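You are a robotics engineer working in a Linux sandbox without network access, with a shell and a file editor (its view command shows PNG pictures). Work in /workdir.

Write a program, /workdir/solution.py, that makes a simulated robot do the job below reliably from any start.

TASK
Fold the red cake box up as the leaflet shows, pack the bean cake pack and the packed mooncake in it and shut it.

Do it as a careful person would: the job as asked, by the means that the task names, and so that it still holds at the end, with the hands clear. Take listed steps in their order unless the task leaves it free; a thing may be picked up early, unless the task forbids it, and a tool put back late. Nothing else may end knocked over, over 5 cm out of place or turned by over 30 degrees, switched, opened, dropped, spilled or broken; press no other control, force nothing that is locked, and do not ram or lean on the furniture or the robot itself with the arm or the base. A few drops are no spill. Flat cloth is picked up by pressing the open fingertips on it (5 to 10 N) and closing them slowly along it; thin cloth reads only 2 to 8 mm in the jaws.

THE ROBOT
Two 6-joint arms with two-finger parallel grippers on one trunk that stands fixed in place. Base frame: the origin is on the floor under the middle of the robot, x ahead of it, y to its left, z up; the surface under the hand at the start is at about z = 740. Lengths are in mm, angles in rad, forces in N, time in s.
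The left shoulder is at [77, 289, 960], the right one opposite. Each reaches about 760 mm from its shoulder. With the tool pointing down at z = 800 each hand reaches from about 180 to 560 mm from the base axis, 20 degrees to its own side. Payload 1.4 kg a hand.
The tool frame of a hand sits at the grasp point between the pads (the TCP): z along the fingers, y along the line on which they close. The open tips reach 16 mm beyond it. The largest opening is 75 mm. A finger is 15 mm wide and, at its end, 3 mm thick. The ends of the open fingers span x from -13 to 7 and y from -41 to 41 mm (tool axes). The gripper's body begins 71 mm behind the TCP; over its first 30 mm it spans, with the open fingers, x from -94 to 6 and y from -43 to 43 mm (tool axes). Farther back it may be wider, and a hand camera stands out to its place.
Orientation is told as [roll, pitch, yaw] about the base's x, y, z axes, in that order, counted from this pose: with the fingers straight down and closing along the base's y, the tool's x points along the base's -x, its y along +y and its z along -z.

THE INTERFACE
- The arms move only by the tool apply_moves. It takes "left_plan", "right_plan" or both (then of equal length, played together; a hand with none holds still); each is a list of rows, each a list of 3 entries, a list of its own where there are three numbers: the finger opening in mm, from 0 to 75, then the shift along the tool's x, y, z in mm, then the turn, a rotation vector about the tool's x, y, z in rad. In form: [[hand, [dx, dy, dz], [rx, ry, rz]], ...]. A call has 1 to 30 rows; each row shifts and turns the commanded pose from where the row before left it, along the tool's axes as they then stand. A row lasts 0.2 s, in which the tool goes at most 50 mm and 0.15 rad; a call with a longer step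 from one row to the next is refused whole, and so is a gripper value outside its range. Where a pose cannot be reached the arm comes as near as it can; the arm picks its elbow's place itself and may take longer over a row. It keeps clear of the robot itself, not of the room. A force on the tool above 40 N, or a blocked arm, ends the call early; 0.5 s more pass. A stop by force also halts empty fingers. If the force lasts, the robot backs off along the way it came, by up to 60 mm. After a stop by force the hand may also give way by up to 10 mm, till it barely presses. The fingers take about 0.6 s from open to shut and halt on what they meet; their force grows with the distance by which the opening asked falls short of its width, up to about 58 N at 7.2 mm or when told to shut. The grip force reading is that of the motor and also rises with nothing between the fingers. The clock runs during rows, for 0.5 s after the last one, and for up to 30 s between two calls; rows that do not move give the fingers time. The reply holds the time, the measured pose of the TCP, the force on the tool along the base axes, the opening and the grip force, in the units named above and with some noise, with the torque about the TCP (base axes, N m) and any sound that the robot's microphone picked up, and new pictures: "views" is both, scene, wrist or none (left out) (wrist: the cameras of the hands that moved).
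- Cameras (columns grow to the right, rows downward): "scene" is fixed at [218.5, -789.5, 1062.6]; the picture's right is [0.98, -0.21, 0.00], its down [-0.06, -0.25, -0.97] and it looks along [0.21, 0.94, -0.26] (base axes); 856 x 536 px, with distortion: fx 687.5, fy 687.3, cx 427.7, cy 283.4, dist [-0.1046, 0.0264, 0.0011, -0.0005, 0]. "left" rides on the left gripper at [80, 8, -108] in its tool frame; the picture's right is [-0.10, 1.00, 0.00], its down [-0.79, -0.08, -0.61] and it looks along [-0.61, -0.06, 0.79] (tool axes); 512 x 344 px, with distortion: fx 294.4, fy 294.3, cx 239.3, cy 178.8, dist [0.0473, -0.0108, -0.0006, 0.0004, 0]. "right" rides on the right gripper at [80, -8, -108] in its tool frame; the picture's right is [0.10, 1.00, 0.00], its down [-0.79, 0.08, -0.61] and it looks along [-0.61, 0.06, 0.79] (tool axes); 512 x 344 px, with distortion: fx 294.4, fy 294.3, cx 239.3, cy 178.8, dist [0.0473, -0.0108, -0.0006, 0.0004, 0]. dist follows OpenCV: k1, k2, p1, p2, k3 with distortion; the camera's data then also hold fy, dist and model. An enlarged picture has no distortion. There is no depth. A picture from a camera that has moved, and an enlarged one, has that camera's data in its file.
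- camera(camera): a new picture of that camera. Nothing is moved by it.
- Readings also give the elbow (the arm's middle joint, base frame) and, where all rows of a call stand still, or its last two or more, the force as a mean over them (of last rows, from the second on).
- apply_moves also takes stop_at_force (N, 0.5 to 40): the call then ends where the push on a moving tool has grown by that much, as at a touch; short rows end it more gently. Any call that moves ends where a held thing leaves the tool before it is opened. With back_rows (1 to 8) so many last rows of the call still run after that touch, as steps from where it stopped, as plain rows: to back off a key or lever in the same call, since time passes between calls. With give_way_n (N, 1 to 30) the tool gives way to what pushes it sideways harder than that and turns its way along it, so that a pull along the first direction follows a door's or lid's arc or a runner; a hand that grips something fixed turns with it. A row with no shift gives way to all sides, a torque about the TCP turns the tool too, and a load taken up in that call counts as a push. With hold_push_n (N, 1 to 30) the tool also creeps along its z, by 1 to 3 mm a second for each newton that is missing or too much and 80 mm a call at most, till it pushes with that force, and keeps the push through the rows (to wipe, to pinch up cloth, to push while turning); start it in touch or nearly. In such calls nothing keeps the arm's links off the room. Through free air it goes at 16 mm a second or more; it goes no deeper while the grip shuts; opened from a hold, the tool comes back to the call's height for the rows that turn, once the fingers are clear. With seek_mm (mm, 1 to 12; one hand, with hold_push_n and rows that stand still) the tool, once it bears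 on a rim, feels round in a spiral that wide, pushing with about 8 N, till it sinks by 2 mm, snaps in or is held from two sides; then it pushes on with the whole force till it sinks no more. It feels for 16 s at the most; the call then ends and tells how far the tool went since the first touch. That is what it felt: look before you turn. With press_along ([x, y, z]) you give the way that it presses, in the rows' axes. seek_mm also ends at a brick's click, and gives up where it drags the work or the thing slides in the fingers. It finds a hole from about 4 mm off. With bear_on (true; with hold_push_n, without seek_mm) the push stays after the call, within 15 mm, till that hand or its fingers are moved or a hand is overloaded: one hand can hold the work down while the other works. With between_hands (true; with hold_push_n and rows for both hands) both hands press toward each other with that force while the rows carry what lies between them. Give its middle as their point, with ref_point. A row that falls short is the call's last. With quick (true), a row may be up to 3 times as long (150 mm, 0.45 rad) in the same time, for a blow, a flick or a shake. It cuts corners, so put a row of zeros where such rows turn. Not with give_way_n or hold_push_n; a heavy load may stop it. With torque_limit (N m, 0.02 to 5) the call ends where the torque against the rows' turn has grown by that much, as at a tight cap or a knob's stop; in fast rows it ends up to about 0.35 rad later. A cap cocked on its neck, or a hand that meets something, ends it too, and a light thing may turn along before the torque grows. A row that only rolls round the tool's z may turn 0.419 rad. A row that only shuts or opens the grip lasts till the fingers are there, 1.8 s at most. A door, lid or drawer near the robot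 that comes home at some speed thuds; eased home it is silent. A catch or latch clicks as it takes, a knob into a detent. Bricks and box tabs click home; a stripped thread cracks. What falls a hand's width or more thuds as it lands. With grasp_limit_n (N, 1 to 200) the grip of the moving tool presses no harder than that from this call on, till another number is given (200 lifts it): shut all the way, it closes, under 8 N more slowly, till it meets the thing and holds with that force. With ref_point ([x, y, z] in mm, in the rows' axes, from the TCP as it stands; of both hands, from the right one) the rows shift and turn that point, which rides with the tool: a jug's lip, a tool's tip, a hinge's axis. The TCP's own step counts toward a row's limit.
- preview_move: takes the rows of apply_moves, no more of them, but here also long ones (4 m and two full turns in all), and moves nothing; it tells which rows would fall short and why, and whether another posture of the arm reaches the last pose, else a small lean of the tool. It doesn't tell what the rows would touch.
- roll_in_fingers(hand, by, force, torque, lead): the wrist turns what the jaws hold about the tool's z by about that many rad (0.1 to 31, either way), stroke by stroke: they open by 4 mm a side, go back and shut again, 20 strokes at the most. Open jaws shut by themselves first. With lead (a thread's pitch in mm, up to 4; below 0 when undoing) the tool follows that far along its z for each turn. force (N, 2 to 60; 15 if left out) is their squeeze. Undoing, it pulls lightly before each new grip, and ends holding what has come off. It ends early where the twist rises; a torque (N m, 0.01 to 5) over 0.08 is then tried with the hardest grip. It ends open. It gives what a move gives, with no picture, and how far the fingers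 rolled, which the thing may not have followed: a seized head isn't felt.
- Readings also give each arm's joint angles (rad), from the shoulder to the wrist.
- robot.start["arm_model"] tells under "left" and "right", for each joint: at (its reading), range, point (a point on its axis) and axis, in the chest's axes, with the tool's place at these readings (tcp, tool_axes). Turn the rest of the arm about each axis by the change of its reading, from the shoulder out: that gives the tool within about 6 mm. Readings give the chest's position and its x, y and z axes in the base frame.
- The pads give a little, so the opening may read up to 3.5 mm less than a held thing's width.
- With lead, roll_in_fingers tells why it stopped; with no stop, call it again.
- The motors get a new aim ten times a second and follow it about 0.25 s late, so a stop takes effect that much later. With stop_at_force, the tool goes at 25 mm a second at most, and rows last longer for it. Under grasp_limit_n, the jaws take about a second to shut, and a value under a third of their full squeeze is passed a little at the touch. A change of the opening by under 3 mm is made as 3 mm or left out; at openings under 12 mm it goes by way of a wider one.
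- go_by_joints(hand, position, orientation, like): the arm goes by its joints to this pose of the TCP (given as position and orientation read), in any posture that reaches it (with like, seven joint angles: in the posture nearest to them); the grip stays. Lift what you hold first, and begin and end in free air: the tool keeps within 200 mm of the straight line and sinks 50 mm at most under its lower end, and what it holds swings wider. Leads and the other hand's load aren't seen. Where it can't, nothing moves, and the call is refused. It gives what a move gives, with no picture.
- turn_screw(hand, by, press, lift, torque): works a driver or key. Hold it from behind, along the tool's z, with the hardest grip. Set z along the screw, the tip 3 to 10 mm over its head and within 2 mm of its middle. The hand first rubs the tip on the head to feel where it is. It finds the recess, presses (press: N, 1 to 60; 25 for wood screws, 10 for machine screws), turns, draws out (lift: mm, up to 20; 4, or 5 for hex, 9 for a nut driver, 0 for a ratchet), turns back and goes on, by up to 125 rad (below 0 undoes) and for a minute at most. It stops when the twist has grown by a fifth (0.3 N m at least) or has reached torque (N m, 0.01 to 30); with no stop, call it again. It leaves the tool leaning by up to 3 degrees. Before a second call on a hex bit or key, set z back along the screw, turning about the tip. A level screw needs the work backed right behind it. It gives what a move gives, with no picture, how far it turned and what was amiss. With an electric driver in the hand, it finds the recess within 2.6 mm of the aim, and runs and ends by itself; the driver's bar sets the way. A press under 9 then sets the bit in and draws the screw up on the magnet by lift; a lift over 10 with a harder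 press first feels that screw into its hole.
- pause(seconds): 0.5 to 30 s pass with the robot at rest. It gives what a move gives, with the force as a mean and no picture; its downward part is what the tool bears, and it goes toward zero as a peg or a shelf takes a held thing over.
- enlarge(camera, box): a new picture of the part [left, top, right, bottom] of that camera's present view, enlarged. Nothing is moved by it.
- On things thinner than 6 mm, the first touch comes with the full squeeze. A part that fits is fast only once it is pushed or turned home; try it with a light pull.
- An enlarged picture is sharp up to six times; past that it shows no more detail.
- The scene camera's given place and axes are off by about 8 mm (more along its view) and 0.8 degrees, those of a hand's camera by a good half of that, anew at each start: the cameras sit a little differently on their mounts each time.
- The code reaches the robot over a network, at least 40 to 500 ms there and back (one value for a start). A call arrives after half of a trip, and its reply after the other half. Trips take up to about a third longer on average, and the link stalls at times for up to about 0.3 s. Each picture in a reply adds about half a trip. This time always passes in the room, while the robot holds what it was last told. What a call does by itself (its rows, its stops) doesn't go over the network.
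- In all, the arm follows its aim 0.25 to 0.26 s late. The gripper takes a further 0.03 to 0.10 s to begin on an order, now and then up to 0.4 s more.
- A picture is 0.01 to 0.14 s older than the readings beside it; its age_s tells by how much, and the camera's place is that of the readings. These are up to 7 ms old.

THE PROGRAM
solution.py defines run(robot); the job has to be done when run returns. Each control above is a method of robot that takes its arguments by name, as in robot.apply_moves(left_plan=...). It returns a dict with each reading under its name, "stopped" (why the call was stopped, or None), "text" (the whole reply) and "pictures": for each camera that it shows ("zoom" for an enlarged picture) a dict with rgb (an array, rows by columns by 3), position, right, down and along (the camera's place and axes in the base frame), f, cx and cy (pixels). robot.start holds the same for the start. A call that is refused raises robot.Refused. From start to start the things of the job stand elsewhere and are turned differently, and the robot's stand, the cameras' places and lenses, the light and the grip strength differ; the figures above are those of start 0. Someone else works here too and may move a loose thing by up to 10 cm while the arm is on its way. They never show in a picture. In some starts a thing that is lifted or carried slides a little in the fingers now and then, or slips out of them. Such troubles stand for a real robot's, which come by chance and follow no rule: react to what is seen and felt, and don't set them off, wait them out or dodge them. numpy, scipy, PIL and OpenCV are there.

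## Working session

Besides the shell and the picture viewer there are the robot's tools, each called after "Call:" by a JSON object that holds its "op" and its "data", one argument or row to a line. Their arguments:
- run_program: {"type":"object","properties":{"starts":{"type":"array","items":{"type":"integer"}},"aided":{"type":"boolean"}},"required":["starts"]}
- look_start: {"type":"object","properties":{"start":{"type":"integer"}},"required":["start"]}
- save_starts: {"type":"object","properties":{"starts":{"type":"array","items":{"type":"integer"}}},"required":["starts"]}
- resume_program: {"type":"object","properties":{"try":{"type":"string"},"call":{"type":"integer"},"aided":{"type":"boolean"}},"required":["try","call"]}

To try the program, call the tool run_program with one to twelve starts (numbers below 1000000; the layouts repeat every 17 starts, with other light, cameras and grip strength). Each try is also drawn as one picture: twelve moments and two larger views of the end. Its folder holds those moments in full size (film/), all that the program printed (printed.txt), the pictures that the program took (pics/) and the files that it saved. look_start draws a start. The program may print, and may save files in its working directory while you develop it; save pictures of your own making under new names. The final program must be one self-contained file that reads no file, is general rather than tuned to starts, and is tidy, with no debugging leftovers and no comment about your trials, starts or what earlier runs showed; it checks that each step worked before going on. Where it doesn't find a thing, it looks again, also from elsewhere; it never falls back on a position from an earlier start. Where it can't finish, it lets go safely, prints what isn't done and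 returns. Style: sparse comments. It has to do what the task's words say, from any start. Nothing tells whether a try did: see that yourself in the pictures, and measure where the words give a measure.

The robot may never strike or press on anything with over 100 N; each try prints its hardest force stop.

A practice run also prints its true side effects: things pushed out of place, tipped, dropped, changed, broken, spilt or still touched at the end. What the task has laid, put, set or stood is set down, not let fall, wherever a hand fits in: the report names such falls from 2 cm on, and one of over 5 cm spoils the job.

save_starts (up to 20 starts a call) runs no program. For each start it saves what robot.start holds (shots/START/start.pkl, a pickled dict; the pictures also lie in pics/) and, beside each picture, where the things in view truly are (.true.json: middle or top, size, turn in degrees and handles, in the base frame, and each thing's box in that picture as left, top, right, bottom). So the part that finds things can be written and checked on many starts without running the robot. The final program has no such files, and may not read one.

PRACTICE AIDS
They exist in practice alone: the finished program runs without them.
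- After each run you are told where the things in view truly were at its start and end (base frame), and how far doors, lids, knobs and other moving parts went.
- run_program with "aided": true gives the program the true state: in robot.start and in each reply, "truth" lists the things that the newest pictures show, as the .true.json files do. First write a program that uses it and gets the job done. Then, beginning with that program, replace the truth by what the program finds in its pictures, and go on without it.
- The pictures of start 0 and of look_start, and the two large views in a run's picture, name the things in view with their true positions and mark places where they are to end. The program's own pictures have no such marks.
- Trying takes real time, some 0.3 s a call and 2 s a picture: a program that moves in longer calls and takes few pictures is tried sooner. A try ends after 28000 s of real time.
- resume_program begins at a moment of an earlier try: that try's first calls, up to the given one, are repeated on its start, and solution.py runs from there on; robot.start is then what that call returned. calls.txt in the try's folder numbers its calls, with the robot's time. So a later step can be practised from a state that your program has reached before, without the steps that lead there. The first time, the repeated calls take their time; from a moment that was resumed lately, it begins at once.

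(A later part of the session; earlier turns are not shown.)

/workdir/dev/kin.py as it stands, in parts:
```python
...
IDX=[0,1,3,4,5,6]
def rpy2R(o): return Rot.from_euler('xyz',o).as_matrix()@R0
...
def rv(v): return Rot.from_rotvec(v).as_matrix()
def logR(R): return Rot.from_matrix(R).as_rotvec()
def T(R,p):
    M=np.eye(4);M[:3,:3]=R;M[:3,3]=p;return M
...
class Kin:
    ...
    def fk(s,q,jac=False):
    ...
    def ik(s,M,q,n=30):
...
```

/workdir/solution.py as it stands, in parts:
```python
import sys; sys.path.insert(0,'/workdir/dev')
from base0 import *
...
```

```bash
cd /workdir; cat runs/004_start0/printed.txt; python3 -c "
import sys; sys.path.insert(0,'dev')
import pickle,numpy as np
from kin import *
np.set_printoptions(precision=3,suppress=True,linewidth=200)
st,log,Z=pickle.load(open('runs/004_start0/log.pkl','rb'))
for i,(c,r) in enumerate(log[:16]):
    t=[t for t in r.get('truth',[]) if t['name']=='red cake box']
    print(i,r['time'],c['left'][:3,3],r['left_position'],r['left_orientation'],r['left_force'],r['left_joint angles'],t and t[0]['centre'])
from PIL import Image
W=Image.new('RGB',(512*3,344*4))
k=0
for c,r in log[1:12]:
    W.paste(Image.fromarray(r['pictures']['left']['rgb']),((k%3)*512,(k//3)*344));k+=1
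W.save('/tmp/a.png')
"
```

```text
0 2.1 [318.8  97.7 953. ] [318.8, 97.8, 953.0] [-0.016, -0.005, -0.005] [-0.2, 0.1, 0.2] [0.585, 0.346, 0.0, 1.524, 1.258, 1.56, 0.579] [356.0, 134.0, 741.0]
1 3.5 [ 330.  134. 1000.] [323.2, 114.0, 974.5] [-0.009, 0.178, -0.003] [-3.4, 2.6, -1.2] [0.503, 0.482, 0.0, 1.29, 1.522, 1.478, 0.492] [356.0, 134.0, 741.0]
2 6.6 [ 420.  134. 1000.] [330.3, 115.5, 975.4] [-0.014, 0.171, -0.003] [-1.6, 0.6, -0.1] [0.49, 0.499, 0.0, 1.26, 1.527, 1.478, 0.482] [356.0, 134.0, 741.0]
3 10.5 [330.  30. 950.] [255.5, 10.5, 916.5] [-0.017, 0.248, -0.011] [-0.7, 1.6, 0.4] [0.801, 0.576, 0.0, 1.4, 1.33, 1.384, 0.777] [356.0, 134.0, 741.0]
4 14.9 [330. 240. 950.] [250.9, 216.5, 908.0] [-0.014, 0.278, -0.002] [0.6, -0.9, -1.1] [0.284, 0.208, 0.0, 1.972, 1.223, 1.482, 0.272] [356.0, 134.0, 741.0]
5 19.3 [480. 134. 900.] [405.8, 116.3, 889.2] [-0.018, -0.169, -0.002] [-3.9, 1.5, -0.2] [0.464, 0.501, 0.0, 1.543, 0.939, 1.63, 0.456] [356.0, 134.0, 741.0]
6 23.8 [260. 134. 900.] [194.0, 115.2, 846.2] [-0.002, 0.267, -0.002] [2.3, -1.7, -0.3] [0.698, 0.293, 0.0, 2.131, 0.923, 1.4, 0.677] [356.0, 134.0, 741.0]
7 30.2 [350. 134. 850.] [287.4, 113.1, 810.9] [0.159, -0.007, -1.557] [1.3, -0.8, 0.0] [0.85, 0.325, 0.0, 2.182, 0.527, 1.688, -0.712] [356.0, 134.0, 741.0]
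8 36.6 [350. 134. 850.] [288.0, 113.9, 812.0] [-0.147, -0.079, 1.045] [0.2, -0.3, -0.7] [0.585, 0.18, 0.0, 2.354, 0.464, 1.658, 1.618] [356.0, 134.0, 741.0]
9 39.7 [350. 134. 800.] [296.5, 113.2, 766.9] [-0.017, -0.166, 0.021] [-0.8, 0.5, 0.0] [0.63, 0.442, 0.0, 2.206, 0.351, 1.658, 0.644] [356.0, 134.0, 741.0]
10 43.1 [350.  50. 800.] [302.5, 26.6, 772.4] [0.185, -0.629, -1.122] [0.0, 2.0, 1.4] [0.888, 0.394, 0.0, 2.431, -0.333, 1.614, -0.19] [353.0, 117.0, 742.0]
11 45.3 [350. 220. 800.] [301.8, 191.3, 766.9] [0.258, -0.721, -1.74] [-0.5, -2.2, 2.2] [0.14, 0.25, 0.0, 2.697, -0.119, 0.869, -1.388] [353.0, 166.0, 741.0]
12 49.7 [330. 300. 950.] [251.6, 278.6, 904.8] [-0.026, -0.182, -0.005] [-1.3, 0.2, -0.3] [0.084, -0.274, 0.0, 2.346, 0.887, 1.559, 0.077] [353.0, 166.0, 742.0]
13 53.3 [330. 300. 950.] [251.9, 278.6, 904.9] [-0.026, -0.182, -0.005] [-1.0, -0.4, -0.9] [0.084, -0.274, 0.0, 2.346, 0.887, 1.559, 0.077] [353.0, 166.0, 742.0]
14 54.4 [330. 300. 950.] [251.9, 278.6, 905.0] [-0.026, -0.182, -0.005] [-1.9, -0.4, -0.2] [0.084, -0.274, 0.0, 2.344, 0.887, 1.559, 0.077] [353.0, 166.0, 742.0]
15 57.5 [330. 300. 950.] [252.1, 278.7, 905.1] [-0.026, -0.183, -0.005] [-1.5, -0.3, 0.4] [0.084, -0.274, 0.0, 2.344, 0.887, 1.559, 0.077] [353.0, 166.0, 742.0]
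```

View /tmp/a.png

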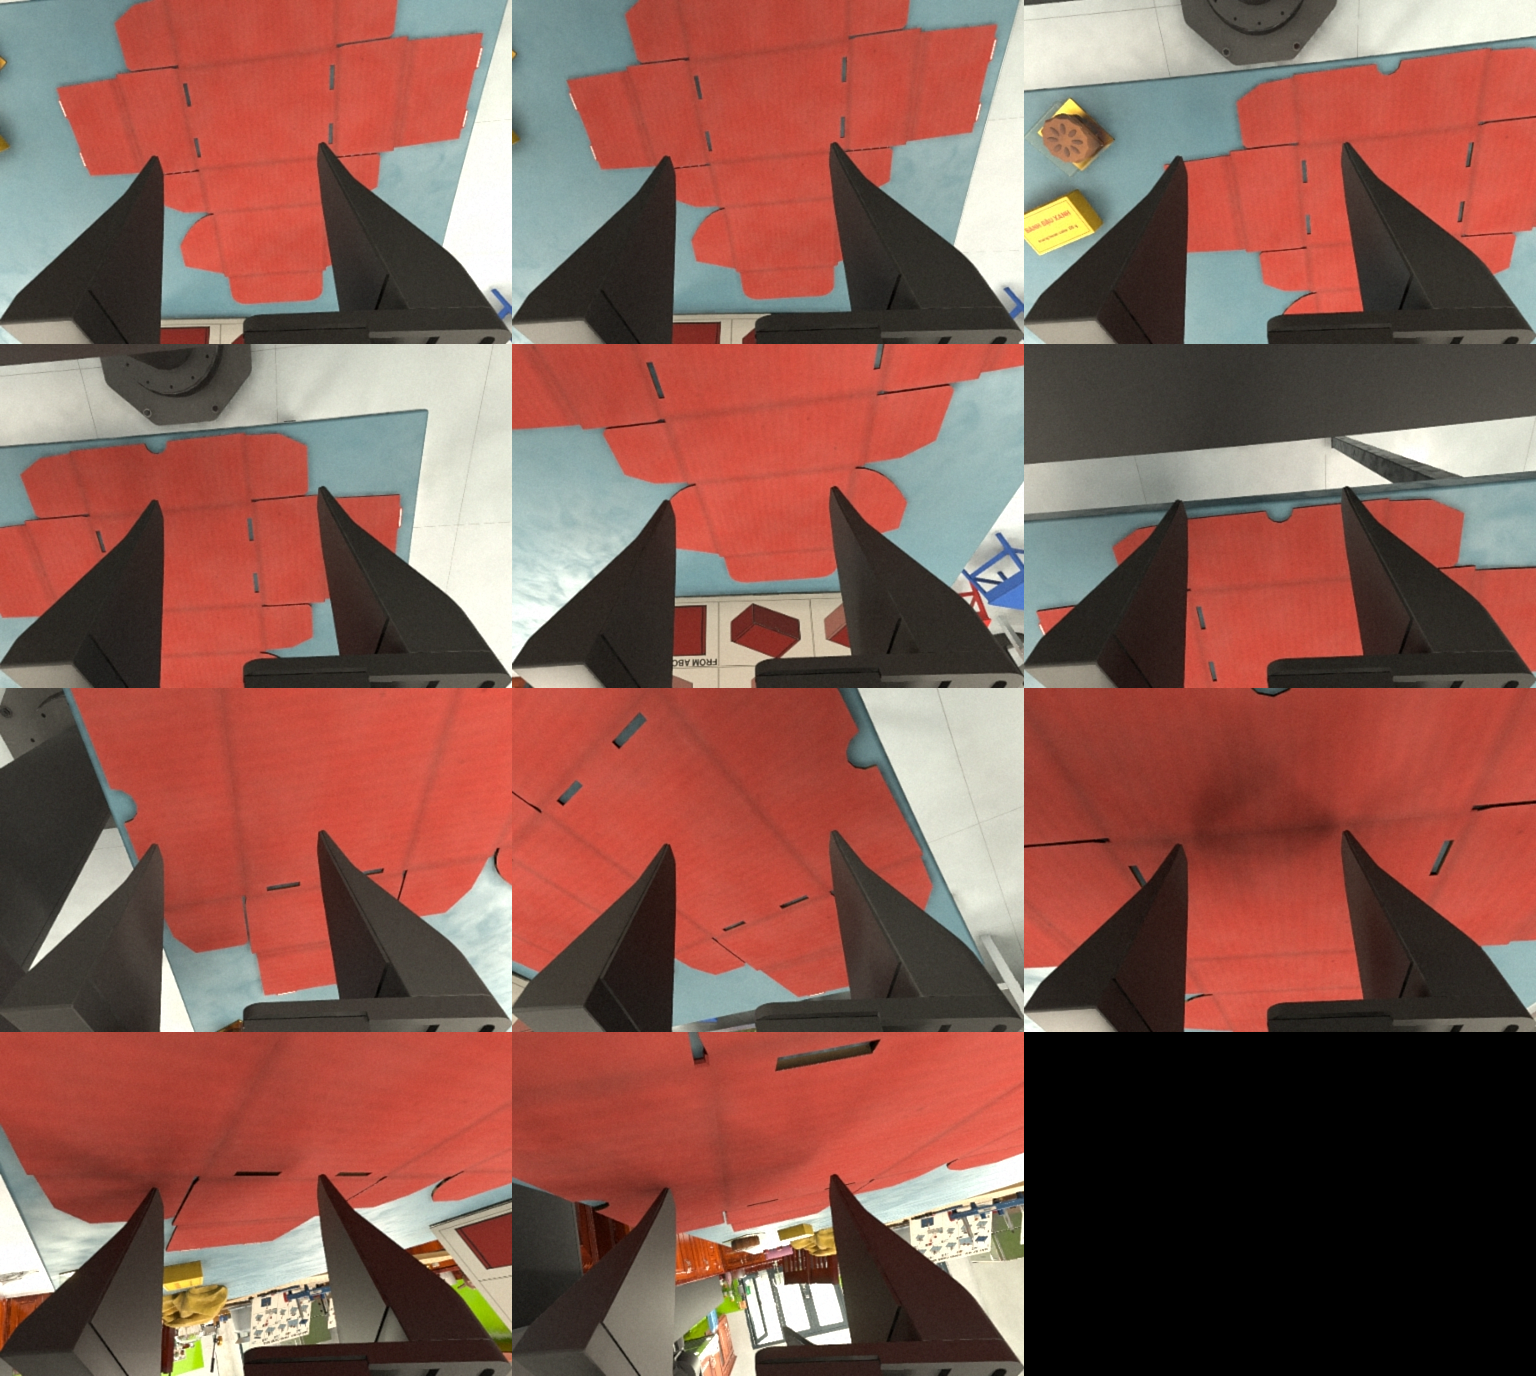

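```bash
cd /workdir; python3 -c "
import sys; sys.path.insert(0,'dev')
import pickle,numpy as np
from kin import *
np.set_printoptions(precision=3,suppress=True,linewidth=200)
st,log,Z=pickle.load(open('runs/004_start0/log.pkl','rb'))
for h in ('left','right'):
    K=Kin(st,h); E=[]
    for i,(c,r) in enumerate(log):
        q=np.array(r[h+'_joint angles'])[IDX]; M=K.fk(q)
        E.append(np.r_[M[:3,3]-r[h+'_position'],1000*logR(M[:3,:3].T@rpy2R(r[h+'_orientation']))])
    print(h,np.mean(E,0),np.std(E,0))
h='right';K=Kin(st,h);qp=None
for i,(c,r) in enumerate(log):
    q=np.array(r[h+'_joint angles'])[IDX]
    qm,_=K.ik(T(rpy2R(r[h+'_orientation']),r[h+'_position']),q)
    qc,e=K.ik(c[h],q)
    if qp is not None and i>12 and i<60: print(i,np.round(1000*(qc-qp)).astype(int),np.round(1000*(qm-qc)).astype(int),qc)
    qp=qc
from PIL import Image
W=Image.new('RGB',(560*3,400*4))
k=0
for i,c,z in Z:
    if c=='scene':
        W.paste(Image.fromarray(z['rgb']).resize((560,350)),((k%3)*560,(k//3)*400));k+=1
W.save('/tmp/a.png')
"
```

```text
left [ 0.027 -0.119 -0.066 -0.005  0.077 -0.632] [0.24  0.227 0.198 0.841 1.001 1.008]
right [-0.208 -0.102 -0.006  0.223 -0.115 -0.394] [0.284 0.218 0.238 0.867 1.058 0.84 ]
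13 [-153   50  150 -199    0 1243] [  3   4 -13  14  -3 -11] [-0.258  0.11   2.033  0.999  1.571  1.138]
14 [0 0 0 0 0 0] [  3   3 -13  14  -3 -12] [-0.258  0.11   2.033  0.999  1.571  1.138]
15 [  58   73  -85   12    0 -553] [-4 -5  2  0 -2  2] [-0.2    0.183  1.948  1.011  1.571  0.585]
16 [0 0 0 0 0 0] [-5 -6  3 -1 -4  1] [-0.2    0.183  1.948  1.011  1.571  0.585]
17 [  81   30  -37    7    0 -530] [-6 -6  6 -3 -3  8] [-0.119  0.213  1.911  1.017  1.571  0.055]
18 [0 0 0 0 0 0] [-6 -6  6 -3 -3  8] [-0.119  0.213  1.911  1.017  1.571  0.055]
19 [ 104  -35   42   -7    0 -681] [-4 16 -8  4 -2  5] [-0.015  0.179  1.953  1.01   1.571 -0.626]
20 [0 0 0 0 0 0] [-4 16 -7  4 -2  5] [-0.015  0.179  1.953  1.01   1.571 -0.626]
21 [  63 -103  117  -14    0 -722] [-3 15 -5  4 -2 11] [ 0.049  0.076  2.07   0.996  1.571 -1.348]
22 [0 0 0 0 0 0] [-3 16 -7  6 -3 11] [ 0.049  0.076  2.07   0.996  1.571 -1.348]
23 [ -23 -125  127   -2    0 -809] [ 19  31 -23   4  -2 109] [ 0.025 -0.049  2.197  0.994  1.571 -2.157]
24 [0 0 0 0 0 0] [ 17  29 -23   5  -2 111] [ 0.025 -0.049  2.197  0.994  1.571 -2.157]
25 [ -283   159  -164     5     0 -2988] [ 299 -130  143   -1   -2 3093] [-0.258  0.11   2.033  0.999  1.571 -5.145]
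26 [0 0 0 0 0 0] [ 299 -131  143   -1   -2 3092] [-0.258  0.11   2.033  0.999  1.571 -5.145]
27 [  58   73  -85   12    0 5730] [  247  -204   229   -14     1 -2639] [-0.2    0.183  1.948  1.011  1.571  0.585]
28 [0 0 0 0 0 0] [  247  -204   229   -14     1 -2639] [-0.2    0.183  1.948  1.011  1.571  0.585]
29 [  81   30  -37    7    0 -530] [  167  -235   267   -21     0 -2109] [-0.119  0.213  1.911  1.017  1.571  0.055]
30 [0 0 0 0 0 0] [  168  -235   266   -18     1 -2107] [-0.119  0.213  1.911  1.017  1.571  0.055]
31 [ 104  -35   42   -7    0 -681] [   69  -203   228   -13     4 -1428] [-0.015  0.179  1.953  1.01   1.571 -0.626]
32 [0 0 0 0 0 0] [   71  -204   228   -14     6 -1426] [-0.015  0.179  1.953  1.01   1.571 -0.626]
33 [  63 -103  117  -14    0 -722] [   8 -101  111    0    6 -706] [ 0.049  0.076  2.07   0.996  1.571 -1.348]
34 [0 0 0 0 0 0] [   8 -101  111    0    6 -706] [ 0.049  0.076  2.07   0.996  1.571 -1.348]
35 [ -23 -125  127   -2    0 -809] [ 35  23 -14   2   6 103] [ 0.025 -0.049  2.197  0.994  1.571 -2.157]
36 [0 0 0 0 0 0] [ 36  25 -16   4   6 105] [ 0.025 -0.049  2.197  0.994  1.571 -2.157]
37 [ 471  436 -432   -4    0 2653] [ -8  42 -54   8   5  50] [0.496 0.386 1.765 0.99  1.571 0.496]
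38 [  -37  -215   347  -261   231 -1189] [ 13  69 -62  36  11  79] [ 0.46   0.171  2.112  0.729  1.802 -0.693]
39 [-119   59   72  -79 -285 1034] [ 18  47 -37  10  28  64] [0.341 0.23  2.184 0.65  1.517 0.341]
40 [ -2 -16  39 -38 -27  -6] [ 22  48 -40  14  28  72] [0.339 0.214 2.222 0.612 1.49  0.335]
41 [ 20  32 -15  -6  12  22] [ 10  18 -25   8  18  67] [0.359 0.245 2.208 0.606 1.502 0.357]
42 [ 297 -280  148 -195  197 -622] [  2  80 -65  17  26  67] [ 0.656 -0.035  2.356  0.41   1.699 -0.265]
43 [-654   80  -69  309 -349  295] [ 43  -3   9 -35  35  94] [0.002 0.045 2.287 0.719 1.35  0.03 ]
44 [-19  57 -96 105  -1 -28] [ 36 -14  18 -37  27  98] [-0.017  0.102  2.191  0.824  1.349  0.002]
45 [  5  28 -17   3  -3  -3] [ 34  -9  16 -33  23  96] [-0.013  0.13   2.174  0.827  1.346 -0.001]
46 [ 220 -184  185 -205 -241 -897] [ 38  30 -13 -42  50 116] [ 0.207 -0.053  2.359  0.622  1.106 -0.899]
47 [ 266  391 -614  213  644 1438] [ -5  34 -46  14  17  48] [0.474 0.338 1.745 0.835 1.75  0.539]
48 [-52  -1   0 -21 -53 -70] [  7  35 -46  30  37  63] [0.422 0.337 1.745 0.815 1.697 0.469]
49 [ -9   0   6  -7 -29  -5] [  3  35 -52  31  33  66] [0.413 0.337 1.751 0.808 1.668 0.464]
50 [ -122  -122   218     6  -549 -1326] [ 19  36 -24 -42  33  84] [ 0.291  0.215  1.969  0.814  1.119 -0.862]
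51 [ 277 -171  126    4  446  381] [  5  73 -58 -10  13  58] [ 0.568  0.044  2.095  0.817  1.565 -0.481]
52 [-56 -17  12  -8   3 -99] [ 20  70 -54  -3  18  80] [ 0.512  0.027  2.107  0.809  1.568 -0.58 ]
53 [-13  21 -42  35   1  -9] [ 17  49 -30 -16  17  73] [ 0.499  0.047  2.065  0.844  1.569 -0.589]
54 [-283  127  137  -74 -261  160] [ 27   8 -20 -15  19  77] [ 0.217  0.175  2.202  0.77   1.308 -0.429]
55 [ 201  274 -456  149  -25 -216] [ -6  25 -31 -22  21  71] [ 0.418  0.448  1.746  0.919  1.283 -0.645]
56 [ -27  -24   95 -111  -40  -33] [  7  47 -48   4  24  68] [ 0.391  0.425  1.841  0.809  1.243 -0.678]
57 [  3  18 -40  26  20 -11] [  2  29 -30 -15   8  67] [ 0.393  0.442  1.801  0.835  1.262 -0.689]
58 [ 59  26 -49  97 329 -72] [ -6  31 -46   2   5  67] [ 0.453  0.468  1.752  0.932  1.591 -0.761]
59 [-230 -448  589 -381  -67  654] [ 35  42 -32  10  42  76] [ 0.222  0.02   2.341  0.552  1.524 -0.107]
```

View /tmp/a.png

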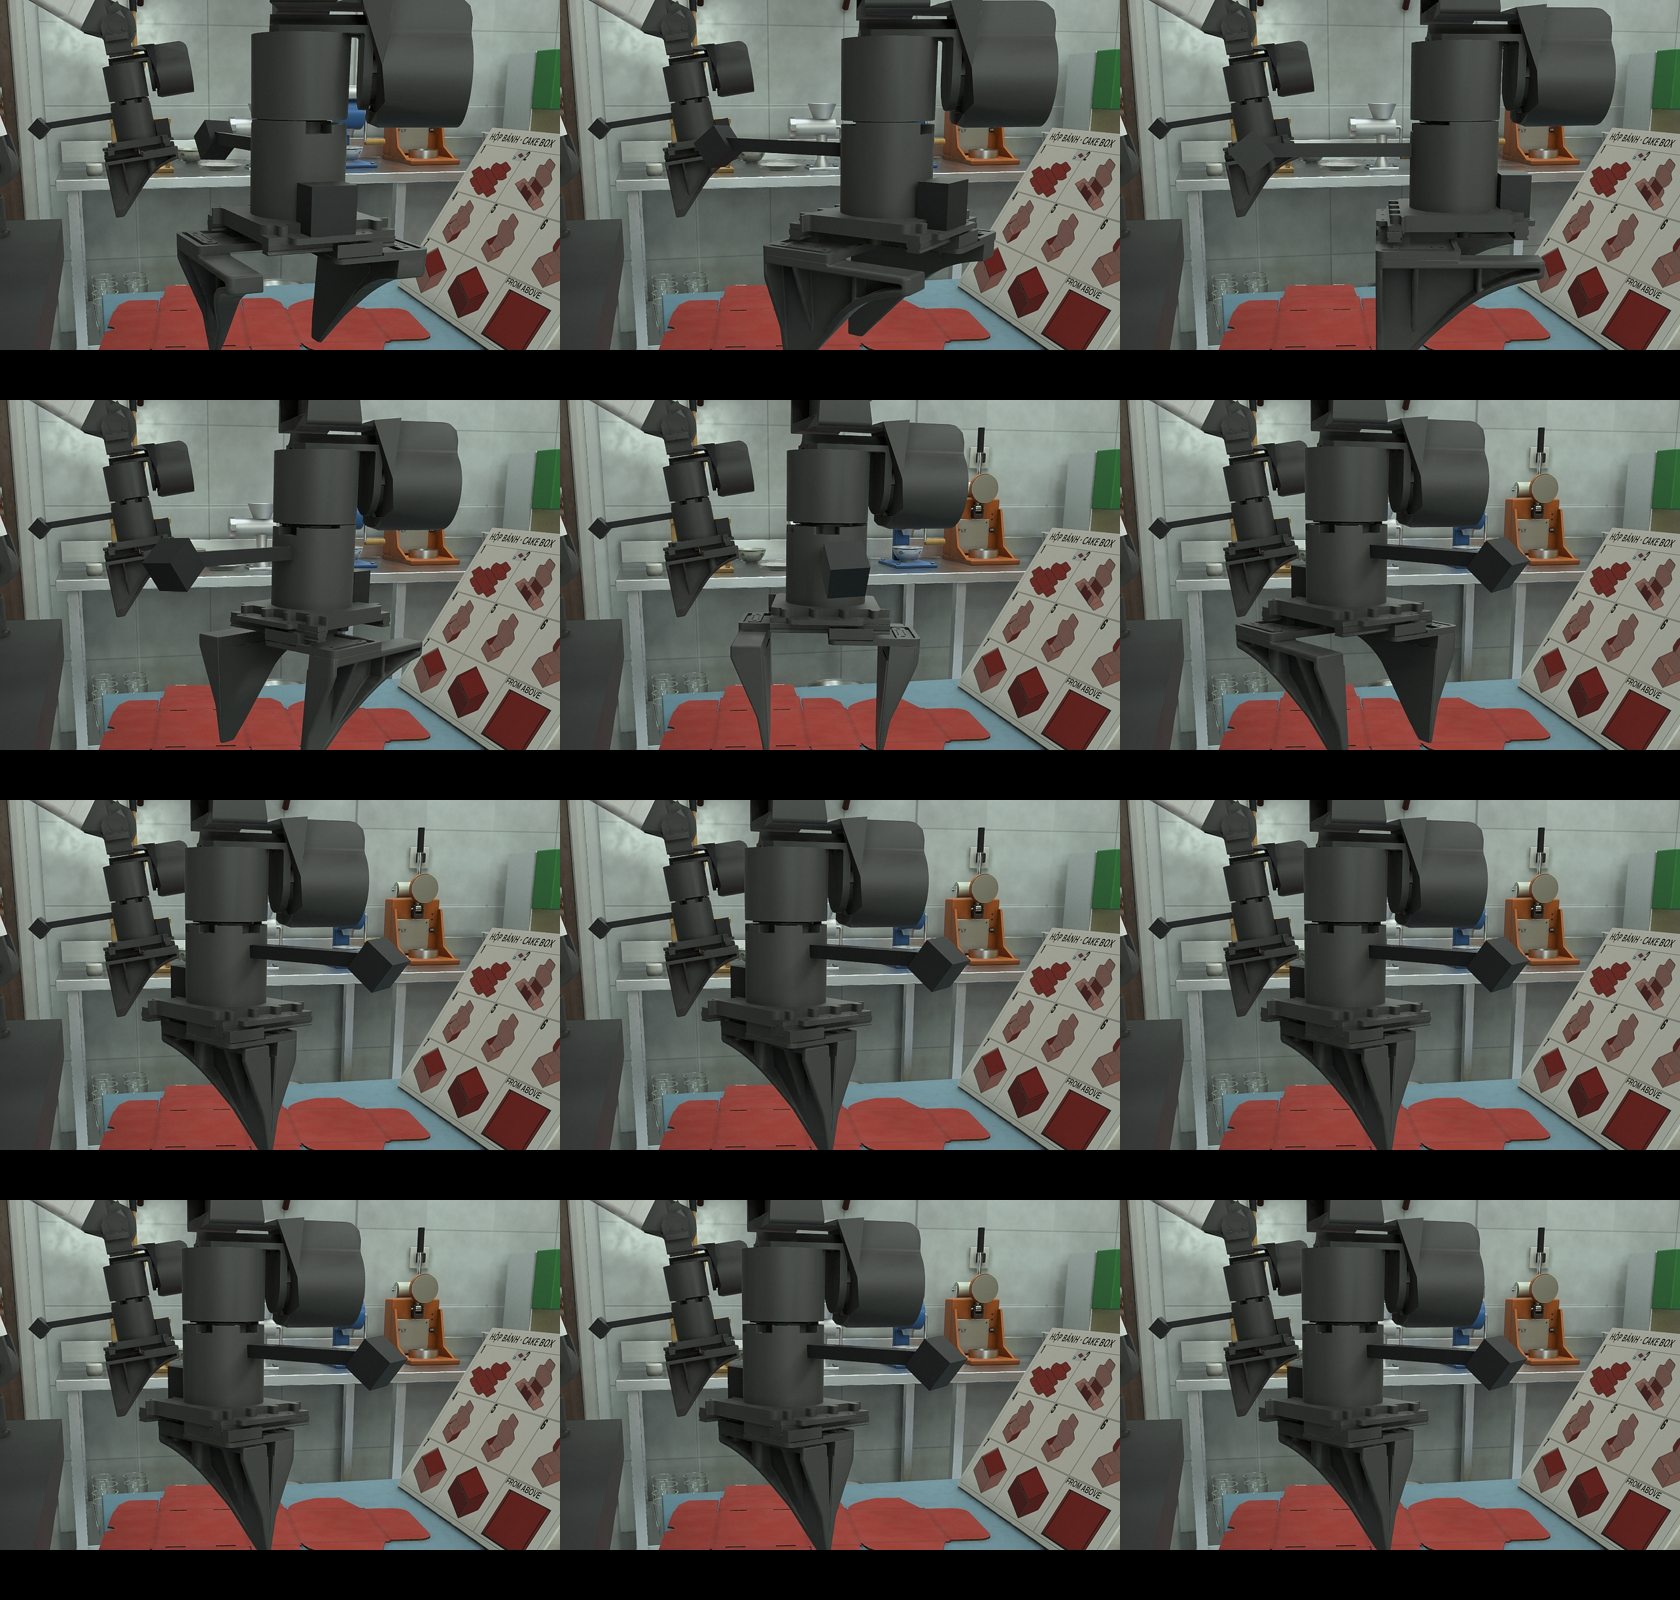

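```bash
cd /workdir; cat > dev/cam0.py <<'E'
import numpy as np, cv2
from kin import *
class Cam:
    def __init__(s,p):
        s.rgb=p['rgb']; R=np.array([p['right'],p['down'],p['along']]).T
        s.T=T(Rot.from_matrix(R).as_matrix(),p['position'])
        s.f=p['f'];s.fy=p.get('fy',p['f']);s.cx=p['cx'];s.cy=p['cy'];s.d=np.array(p.get('dist',np.zeros(5)),float)
    def proj(s,P,Tc=None):
        Tc=s.T if Tc is None else Tc
        Q=(np.asarray(P,float)-Tc[:3,3])@Tc[:3,:3]
        z=np.maximum(Q[...,2],1e-3);x=Q[...,0]/z;y=Q[...,1]/z;r=np.minimum(x*x+y*y,2.0);k1,k2,p1,p2,k3=s.d
        g=1+k1*r+k2*r*r+k3*r**3
        return np.stack([s.f*(x*g+2*p1*x*y+p2*(r+2*x*x))+s.cx,s.fy*(y*g+p1*(r+2*y*y)+2*p2*x*y)+s.cy],-1)
def rect(c,B,Tc=None,sc=2.5,z=3,ur=(-150,330),vr=(-250,250)):
    u=np.arange(ur[1],ur[0],-1/sc);v=np.arange(vr[1],vr[0],-1/sc)
    U,V=np.meshgrid(u,v,indexing='ij');P=np.stack([U,V,U*0+z],-1)@B[:3,:3].T+B[:3,3]
    m=c.proj(P,Tc).astype(np.float32)
    return cv2.remap(c.rgb,m[...,0],m[...,1],cv2.INTER_CUBIC)
E
python3 -c "
import sys; sys.path.insert(0,'dev')
import pickle,numpy as np,json
from cam0 import *
from PIL import Image
np.set_printoptions(precision=2,suppress=True,linewidth=200)
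# truth geometry in the box frame, averaged over starts
acc={}
for s in range(17):
    Tt={}
    for c in ['scene','left','right']:
        for t in json.load(open(f'shots/{s}/pics/000_{c}.true.json'))['things']: Tt[t['name']]=t
    c=np.array(Tt['red cake box']['centre'][:2]);
    num=0
    for n,t in Tt.items():
        if 'moves' in t:
            d=np.array(t['centre'][:2])-c; a=np.radians(Tt['red cake box']['yaw']+90)
            w=(d[0]+1j*d[1])
            if 'left outer' in n or 'left wall' in n or 'left inner' in n: num+=w/1j*abs(w)
            if 'right outer' in n or 'right wall' in n or 'right inner' in n: num+=-w/1j*abs(w)
            if n.endswith('lid') or 'back wall' in n: num+=w*abs(w)
    a=np.angle(num)
    for n,t in Tt.items():
        if 'moves' in t:
            row=[]
            for p in [t['pivot'],t['centre']]+t.get('handles',[]):
                w=((p[0]-c[0])+1j*(p[1]-c[1]))*np.exp(-1j*a); row+=[w.real,w.imag]
            acc.setdefault(n,[]).append(row)
for n,v in acc.items(): print(n,len(v),np.mean(v,0))
st,log,Z=pickle.load(open('runs/004_start0/log.pkl','rb'))
B=T(rv([0,0,np.radians(1.1)]),[356.3,133.6,740])
c=Cam(st['pictures']['scene'])
im=rect(Cam(log[1][1]['pictures']['left']),B,sc=1.5)
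im2=rect(c,B,sc=1.5)
Image.fromarray(np.hstack([im,im2])).save('/tmp/a.png')
"
```

```text
red cake box front wall 15 [-61.55   0.09 -95.16   0.09]
red cake box right outer wall 17 [  -0.16  -88.22   -0.2  -122.47]
red cake box right front ear 13 [ -96.3   -84.81  -94.35 -112.48  -90.38 -134.24]
red cake box right wall top 16 [  -0.12 -156.33    0.02 -159.71]
red cake box back wall 16 [61.54  0.06 95.69  0.11]
red cake box left front ear 15 [-96.34  85.   -94.29 112.51 -90.34 134.52]
red cake box right back ear 17 [  96.    -84.82   94.13 -112.49   90.15 -134.4 ]
red cake box left outer wall 17 [  0.11  88.39   0.14 122.59]
red cake box right inner wall 11 [  -0.04 -163.14   -0.03 -196.57   -0.17 -222.41]
red cake box left wall top 17 [ -0.18 156.41  -0.04 159.93]
red cake box left back ear 16 [ 96.26  85.1   94.18 112.51  90.11 134.47]
red cake box lid 8 [129.62   0.05 189.48   0.14]
red cake box left inner wall 11 [ -0.14 163.1   -0.11 196.78  -0.09 222.51]
red cake box left lid wing 8 [187.81  77.13 190.16 102.6  202.49 128.23]
red cake box right lid wing 4 [ 187.55  -76.98  189.73 -102.7   202.2  -128.28]
```

View /tmp/a.png

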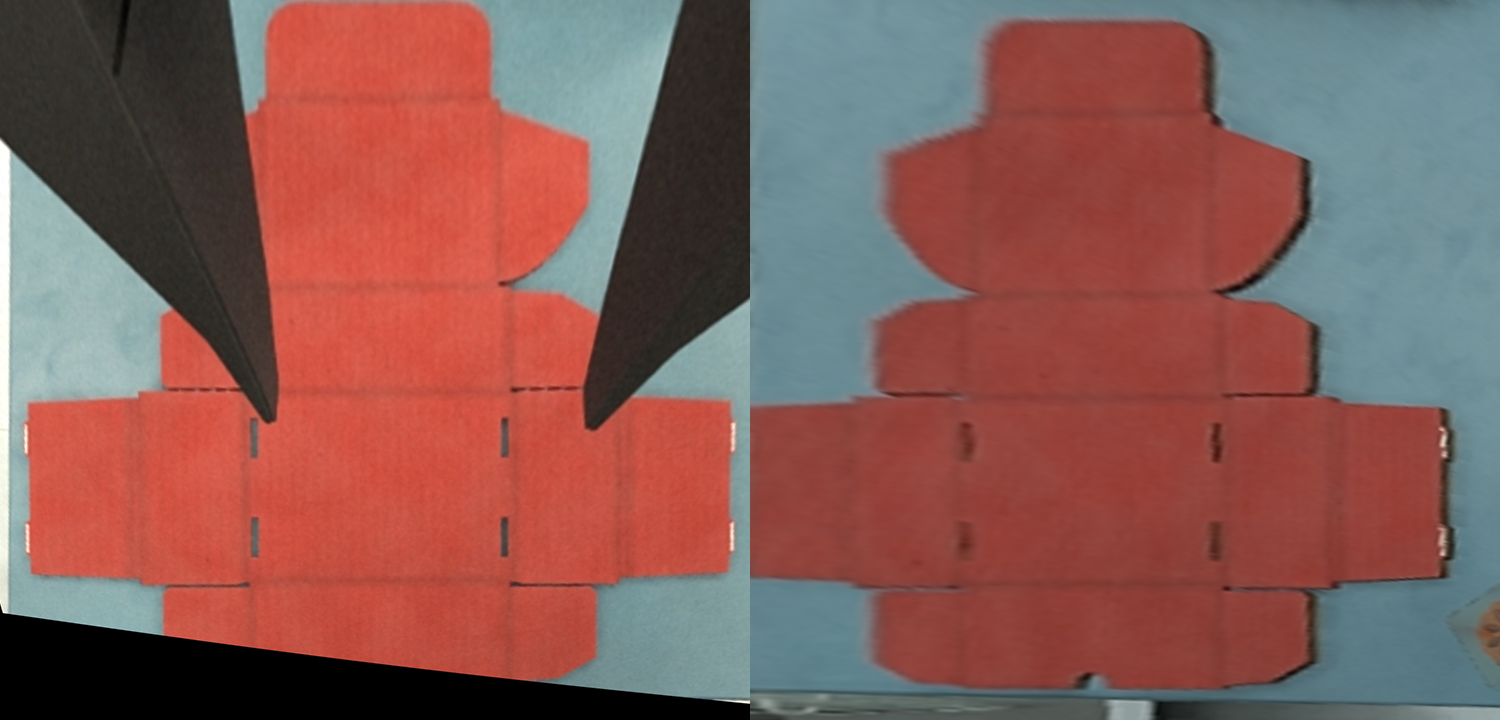

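```bash
cd /workdir; cat > dev/fit_outline.py <<'E'
import sys; sys.path.insert(0,'/workdir/dev')
import pickle
from cam0 import *
from PIL import Image
from scipy.optimize import least_squares
np.set_printoptions(precision=2,suppress=True,linewidth=200)
st,log,Z=pickle.load(open('runs/004_start0/log.pkl','rb'))
B=T(rv([0,0,np.radians(1.1)]),[356.3,133.6,740])
segs=[((-129,15),(-129,80)),((-128,88),(-128,112)),((-126,121),(-116,137)),((-110,140),(-72,140)),((-58,168),(-56.5,224)),((58,168),(56.5,224)),((-16,228),(16,228)),((-54,228),(-46,228)),((46,228),(54,228)),((110,140),(72,140)),((126,121),(116,137)),((188,133),(219,133)),((224,128),(241,85)),((254,72),(292,72)),((309.5,0),(309.5,52))]
P=[];N=[]
for a,b in segs:
    a=np.array(a,float);b=np.array(b,float);L=np.linalg.norm(b-a);t=(b-a)/L
    for s in np.linspace(0,1,max(2,int(L/3))):
        for m in (1,-1):
            P.append(np.r_[(a+s*(b-a))*[1,m],3]);N.append([t[1],-t[0]*m,0])
P=np.array(P)@B[:3,:3].T+B[:3,3];N=np.array(N)@B[:3,:3].T
def fit(cams):
    Tc=cams[0].T.copy()
    for rad in (22,12,6,3,3):
        obs=[]
        for c in cams:
            f=c.rgb.astype(np.float32);red=(f[...,0]-f[...,1])/(f.sum(2)+30);dark=(f.max(2)<85).astype(np.float32)
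            s=np.linspace(-rad,rad,61);uv=c.proj(P[:,None]+s[None,:,None]*N[:,None],Tc).astype(np.float32)
            pr=cv2.remap(cv2.GaussianBlur(red,(0,0),1),uv[...,0],uv[...,1],cv2.INTER_LINEAR,borderValue=np.nan)
            dk=cv2.remap(dark,uv[...,0],uv[...,1],cv2.INTER_LINEAR).max(1)
            ok=np.isfinite(pr).all(1)&(dk<.5)&(np.abs(pr[:,0]-pr[:,-1])>0.2)
            w=np.abs(np.diff(pr,axis=1))**3;k=(w*(s[1:]+s[:-1])/2).sum(1)/w.sum(1)
            obs.append((c,ok,c.proj(P[ok]+k[ok,None]*N[ok],Tc)))
        def res(x):
            M=Tc@T(rv(x[3:]/300),x[:3]);o=[]
            for c,ok,uv in obs:
                a=c.proj(P[ok],M);t=c.proj(P[ok]+np.cross(N[ok],[0,0,1]),M)-a;t/=np.linalg.norm(t,axis=1)[:,None]
                d=uv-a;o.append((d[:,0]*t[:,1]-d[:,1]*t[:,0])*294/c.f)
            return np.r_[np.concatenate(o),x*0.05]
        r=least_squares(res,np.zeros(6),loss='soft_l1',f_scale=.5);Tc=Tc@T(rv(r.x[3:]/300),r.x[:3])
    print(len(r.fun),np.std(r.fun),Tc[:3,3]-cams[0].T[:3,3],np.degrees(logR(Tc[:3,:3]@cams[0].T[:3,:3].T)))
    return Tc
ims=[]
for i in (1,2,3,4,5):
    cams=[Cam(z) for j,c,z in Z if j==i and c=='left']
    Tc=fit(cams)
    for c in cams:
        im=rect(c,B,Tc,sc=3.5,ur=(-140,320),vr=(-240,240)).astype(np.float32)
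        im[im.max(2)<100]=np.nan; ims.append(im.astype(np.float16))
im=np.nan_to_num(np.nanmean(np.array(ims),0)).astype(np.uint8)
Image.fromarray(im).save('/tmp/rect.png')
im=im[:,:900].copy()
for u in range(-140,320,10):
    y=int((320-u)*3.5)
    for v in range(0,240,10): cv2.circle(im,(int((240-v)*3.5),y),2 if u%50==0 and v%50==0 else 1,(255,255,255) if u%50==0 or v%50==0 else (0,0,0),-1)
    if u%50==0: cv2.putText(im,str(u),(850,y+4),0,.5,(255,255,255))
for v in range(0,240,50): cv2.putText(im,str(v),(int((240-v)*3.5)-10,20),0,.5,(255,255,255))
Image.fromarray(im).save('/tmp/a.png')
E
python3 dev/fit_outline.py 2>&1 | grep -v Warn
```

```text
  im=np.nan_to_num(np.nanmean(np.array(ims),0)).astype(np.uint8)
220 0.6743670384571678 [ 2.19 -0.   -6.83] [ 0.37  0.97 -0.14]
239 0.6798145997215506 [ 2.56  1.6  -6.41] [ 0.19  1.1  -0.21]
102 0.7396179142061493 [ -6.73   7.65 -21.44] [ 0.43 -1.86  0.4 ]
128 0.9425923446190614 [-6.74 -3.9  -7.65] [ 0.21 -0.94 -0.3 ]
140 0.5797025276950593 [ 4.74 13.16 -9.02] [-0.87  1.53 -0.88]
```

View /tmp/a.png

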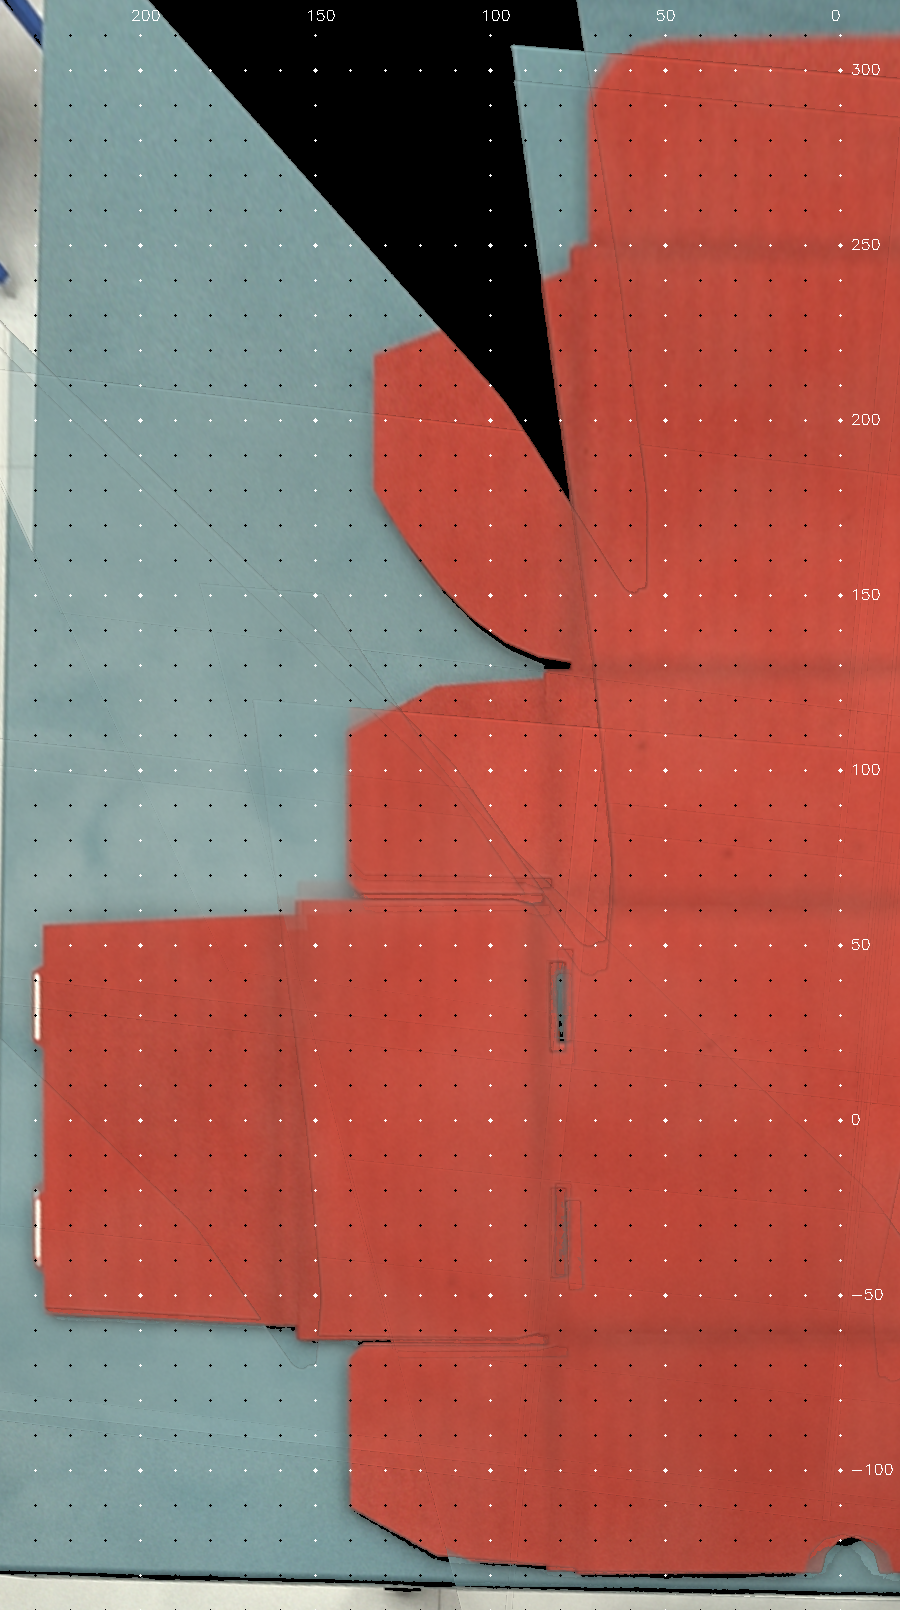

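```bash
cd /workdir; cat > /tmp/fr.py <<'E'
import sys; sys.path.insert(0,'/workdir/dev')
import pickle,numpy as np
from kin import *
from scipy.optimize import least_squares
import matplotlib; matplotlib.use('Agg'); import matplotlib.pyplot as plt
np.set_printoptions(precision=3,suppress=True,linewidth=200)
st,log,Z=pickle.load(open('runs/004_start0/log.pkl','rb'))
fig,ax=plt.subplots(4,6,figsize=(18,10))
for hi,h in enumerate(('left','right')):
    K=Kin(st,h); L=log[37:]
    Ms=[T(rpy2R(r[h+'_orientation']),r[h+'_position']) for c,r in L]
    def res(x):
        X=T(rv(x[3:]),x[:3]); o=[]
        for (c,r),M in zip(L,Ms):
            C=X@c[h]; o.append(np.r_[C[:3,3]-M[:3,3],300*logR(C[:3,:3]@M[:3,:3].T)])
        return np.ravel(o)
    x=least_squares(res,np.zeros(6)).x;X=T(rv(x[3:]),x[:3])
    qm=np.array([K.ik(M,np.array(r[h+'_joint angles'])[IDX])[0] for (c,r),M in zip(L,Ms)])
    qc=np.array([K.ik(X@c[h],q)[0] for (c,r),q in zip(L,qm)])
    tau=np.array([K.fk(q,True)[1].T@np.r_[np.array(r[h+'_force'])/1000,r[h+'_wrist_torque']] for (c,r),q in zip(L,qm)])
    for j in range(6):
        d=np.diff(qc[:,j]);ax[hi,j].plot(np.arcsinh(d*100),1000*(qm-qc)[1:,j],'.');ax[hi,j].grid()
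        ax[2+hi,j].plot(1000*(qm-qc)[:,j],tau[:,j],'.');ax[2+hi,j].grid()
plt.tight_layout();plt.savefig('/tmp/a.png',dpi=80)
E
python3 /tmp/fr.py
```

```text
Traceback (most recent call last):
  File "/tmp/fr.py", line 5, in <module>
    import matplotlib; matplotlib.use('Agg'); import matplotlib.pyplot as plt
    ^^^^^^^^^^^^^^^^^
ModuleNotFoundError: No module named 'matplotlib'
```

View /tmp/a.png

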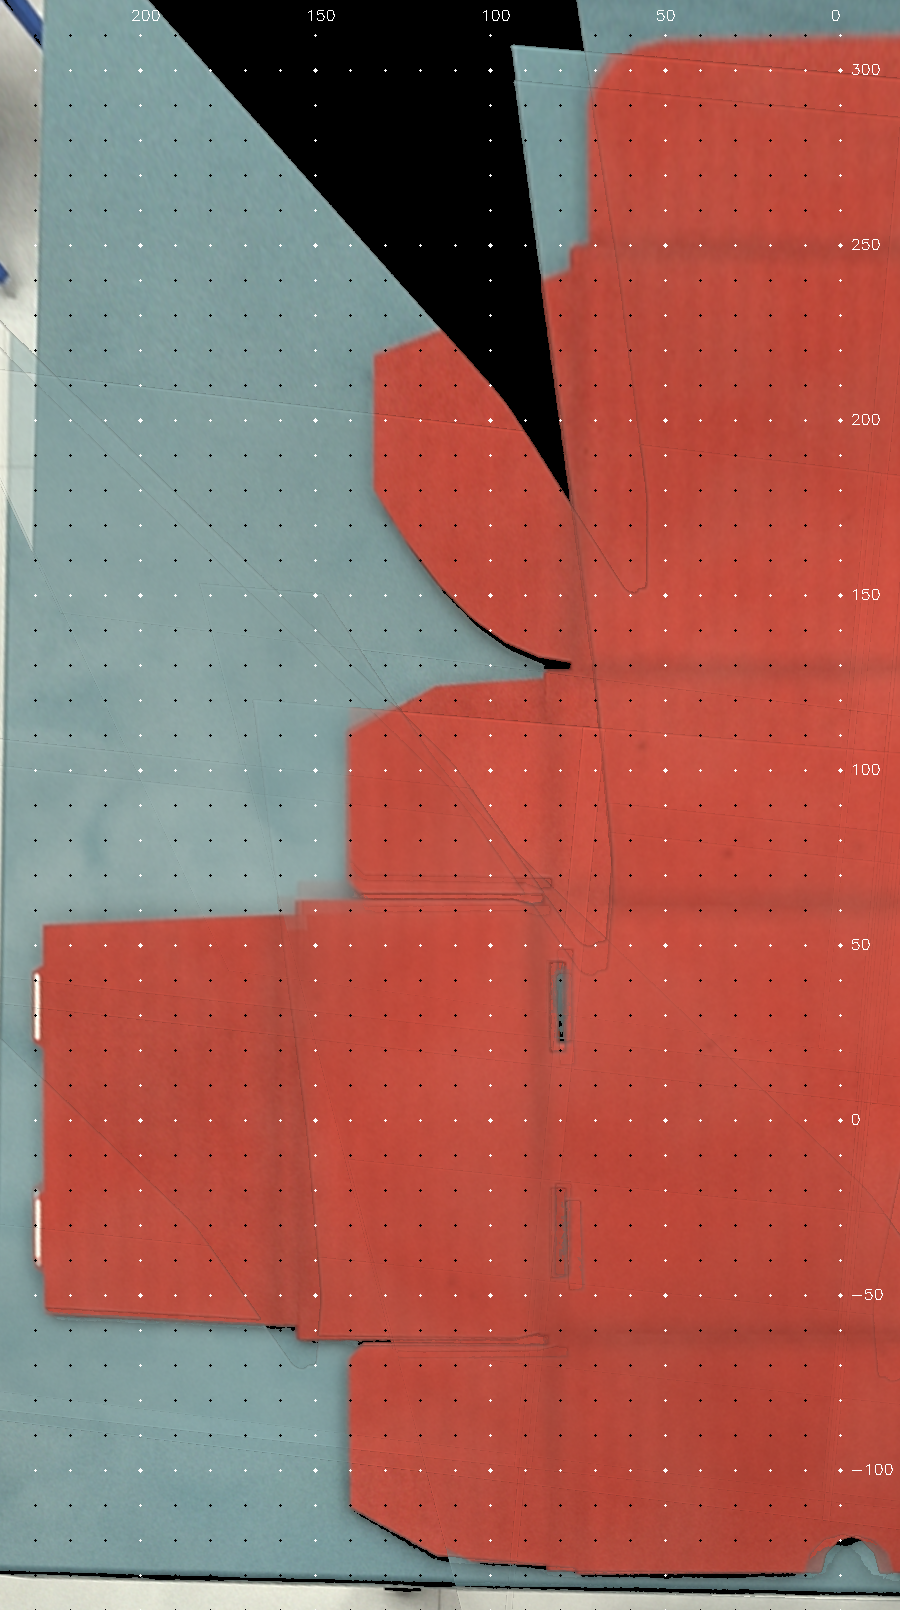

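```bash
cd /workdir; python3 - <<'E'
s=open('/tmp/fr.py').read()
s=s.replace("import matplotlib; matplotlib.use('Agg'); import matplotlib.pyplot as plt\n","").replace("fig,ax=plt.subplots(4,6,figsize=(18,10))\n","")
s=s[:s.index("    for j in range(6):")]+'''    for j in range(6):
        d=np.diff(qc[:,j]);e=1000*(qm-qc)[1:,j]
        print(h,j,'up %.1f+-%.1f'%(e[d>.03].mean(),e[d>.03].std()),'down %.1f+-%.1f'%(e[d<-.03].mean(),e[d<-.03].std()),'small up',np.round(e[(d>.015)&(d<.05)]),'small dn',np.round(e[(d<-.015)&(d>-.05)]),'k',np.polyfit((qm-qc)[:,j],tau[:,j],1))
'''
open('/tmp/fr.py','w').write(s)
E
python3 /tmp/fr.py
```

```text
left 0 up -65.5+-113.2 down 17.8+-105.7 small up [  57.    4.  -64.  -57. -280.] small dn [  12. -151.   87.] k [ 0.498 -0.004]
left 1 up -44.1+-190.9 down 46.2+-145.2 small up [ 63. 116.  28. -62.  93.  83.] small dn [ -49.  -48. -295.] k [-0.291  0.039]
left 2 up -23.4+-94.9 down -5.0+-103.3 small up [ -46.  -35. -102.  204.] small dn [ -34.  -25.  -34.  -95. -119. -120.] k [0.928 0.114]
left 3 up 14.0+-101.7 down 39.0+-72.5 small up [-84.  73. 151. 162.] small dn [-74.  30. -12.  90. 110.] k [0.001 0.042]
left 4 up -77.7+-140.0 down 29.7+-154.7 small up [  -6.  -46.  -95. -118.] small dn [  -3.   13.  -85.  243. -309.] k [-0.092  0.006]
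left 5 up -119.1+-404.4 down 35.3+-350.5 small up [  125.    90.    15.    26. -1099.] small dn [  98.  199. -145.] k [-0.007 -0.009]
right 0 up -5.6+-39.7 down 8.3+-45.1 small up [-12. -68.] small dn [ -0.  12.  12.  26. -16. -57.  -1.] k [0.814 0.027]
right 1 up -39.8+-78.4 down 19.9+-75.4 small up [  -1.  -32.   16.  -30.  -14.  -35. -112. -126.   85.] small dn [   1.  -12.    5. -103. -106.  112.  105.] k [-0.717  0.069]
right 2 up -23.0+-86.0 down 58.6+-98.6 small up [-20.  10.  19.   9. 175. -80. -23.  -6.] small dn [  1. -62.  30. -10.] k [2.09  0.084]
right 3 up -20.8+-62.4 down 13.2+-81.1 small up [ -19.   34. -136.   37.  -32.] small dn [  30.   -4. -111. -119.   -9.] k [-1.931  0.029]
right 4 up -40.2+-67.7 down 14.3+-67.9 small up [  34.  -45. -152.] small dn [47. 46. 42. 37. 55. 49.] k [-0.052 -0.006]
right 5 up -6.4+-164.9 down -13.1+-149.9 small up [-137. -155.] small dn [-124. -104. -100. -144.  215.  101.  271.] k [-0.017 -0.001]
```

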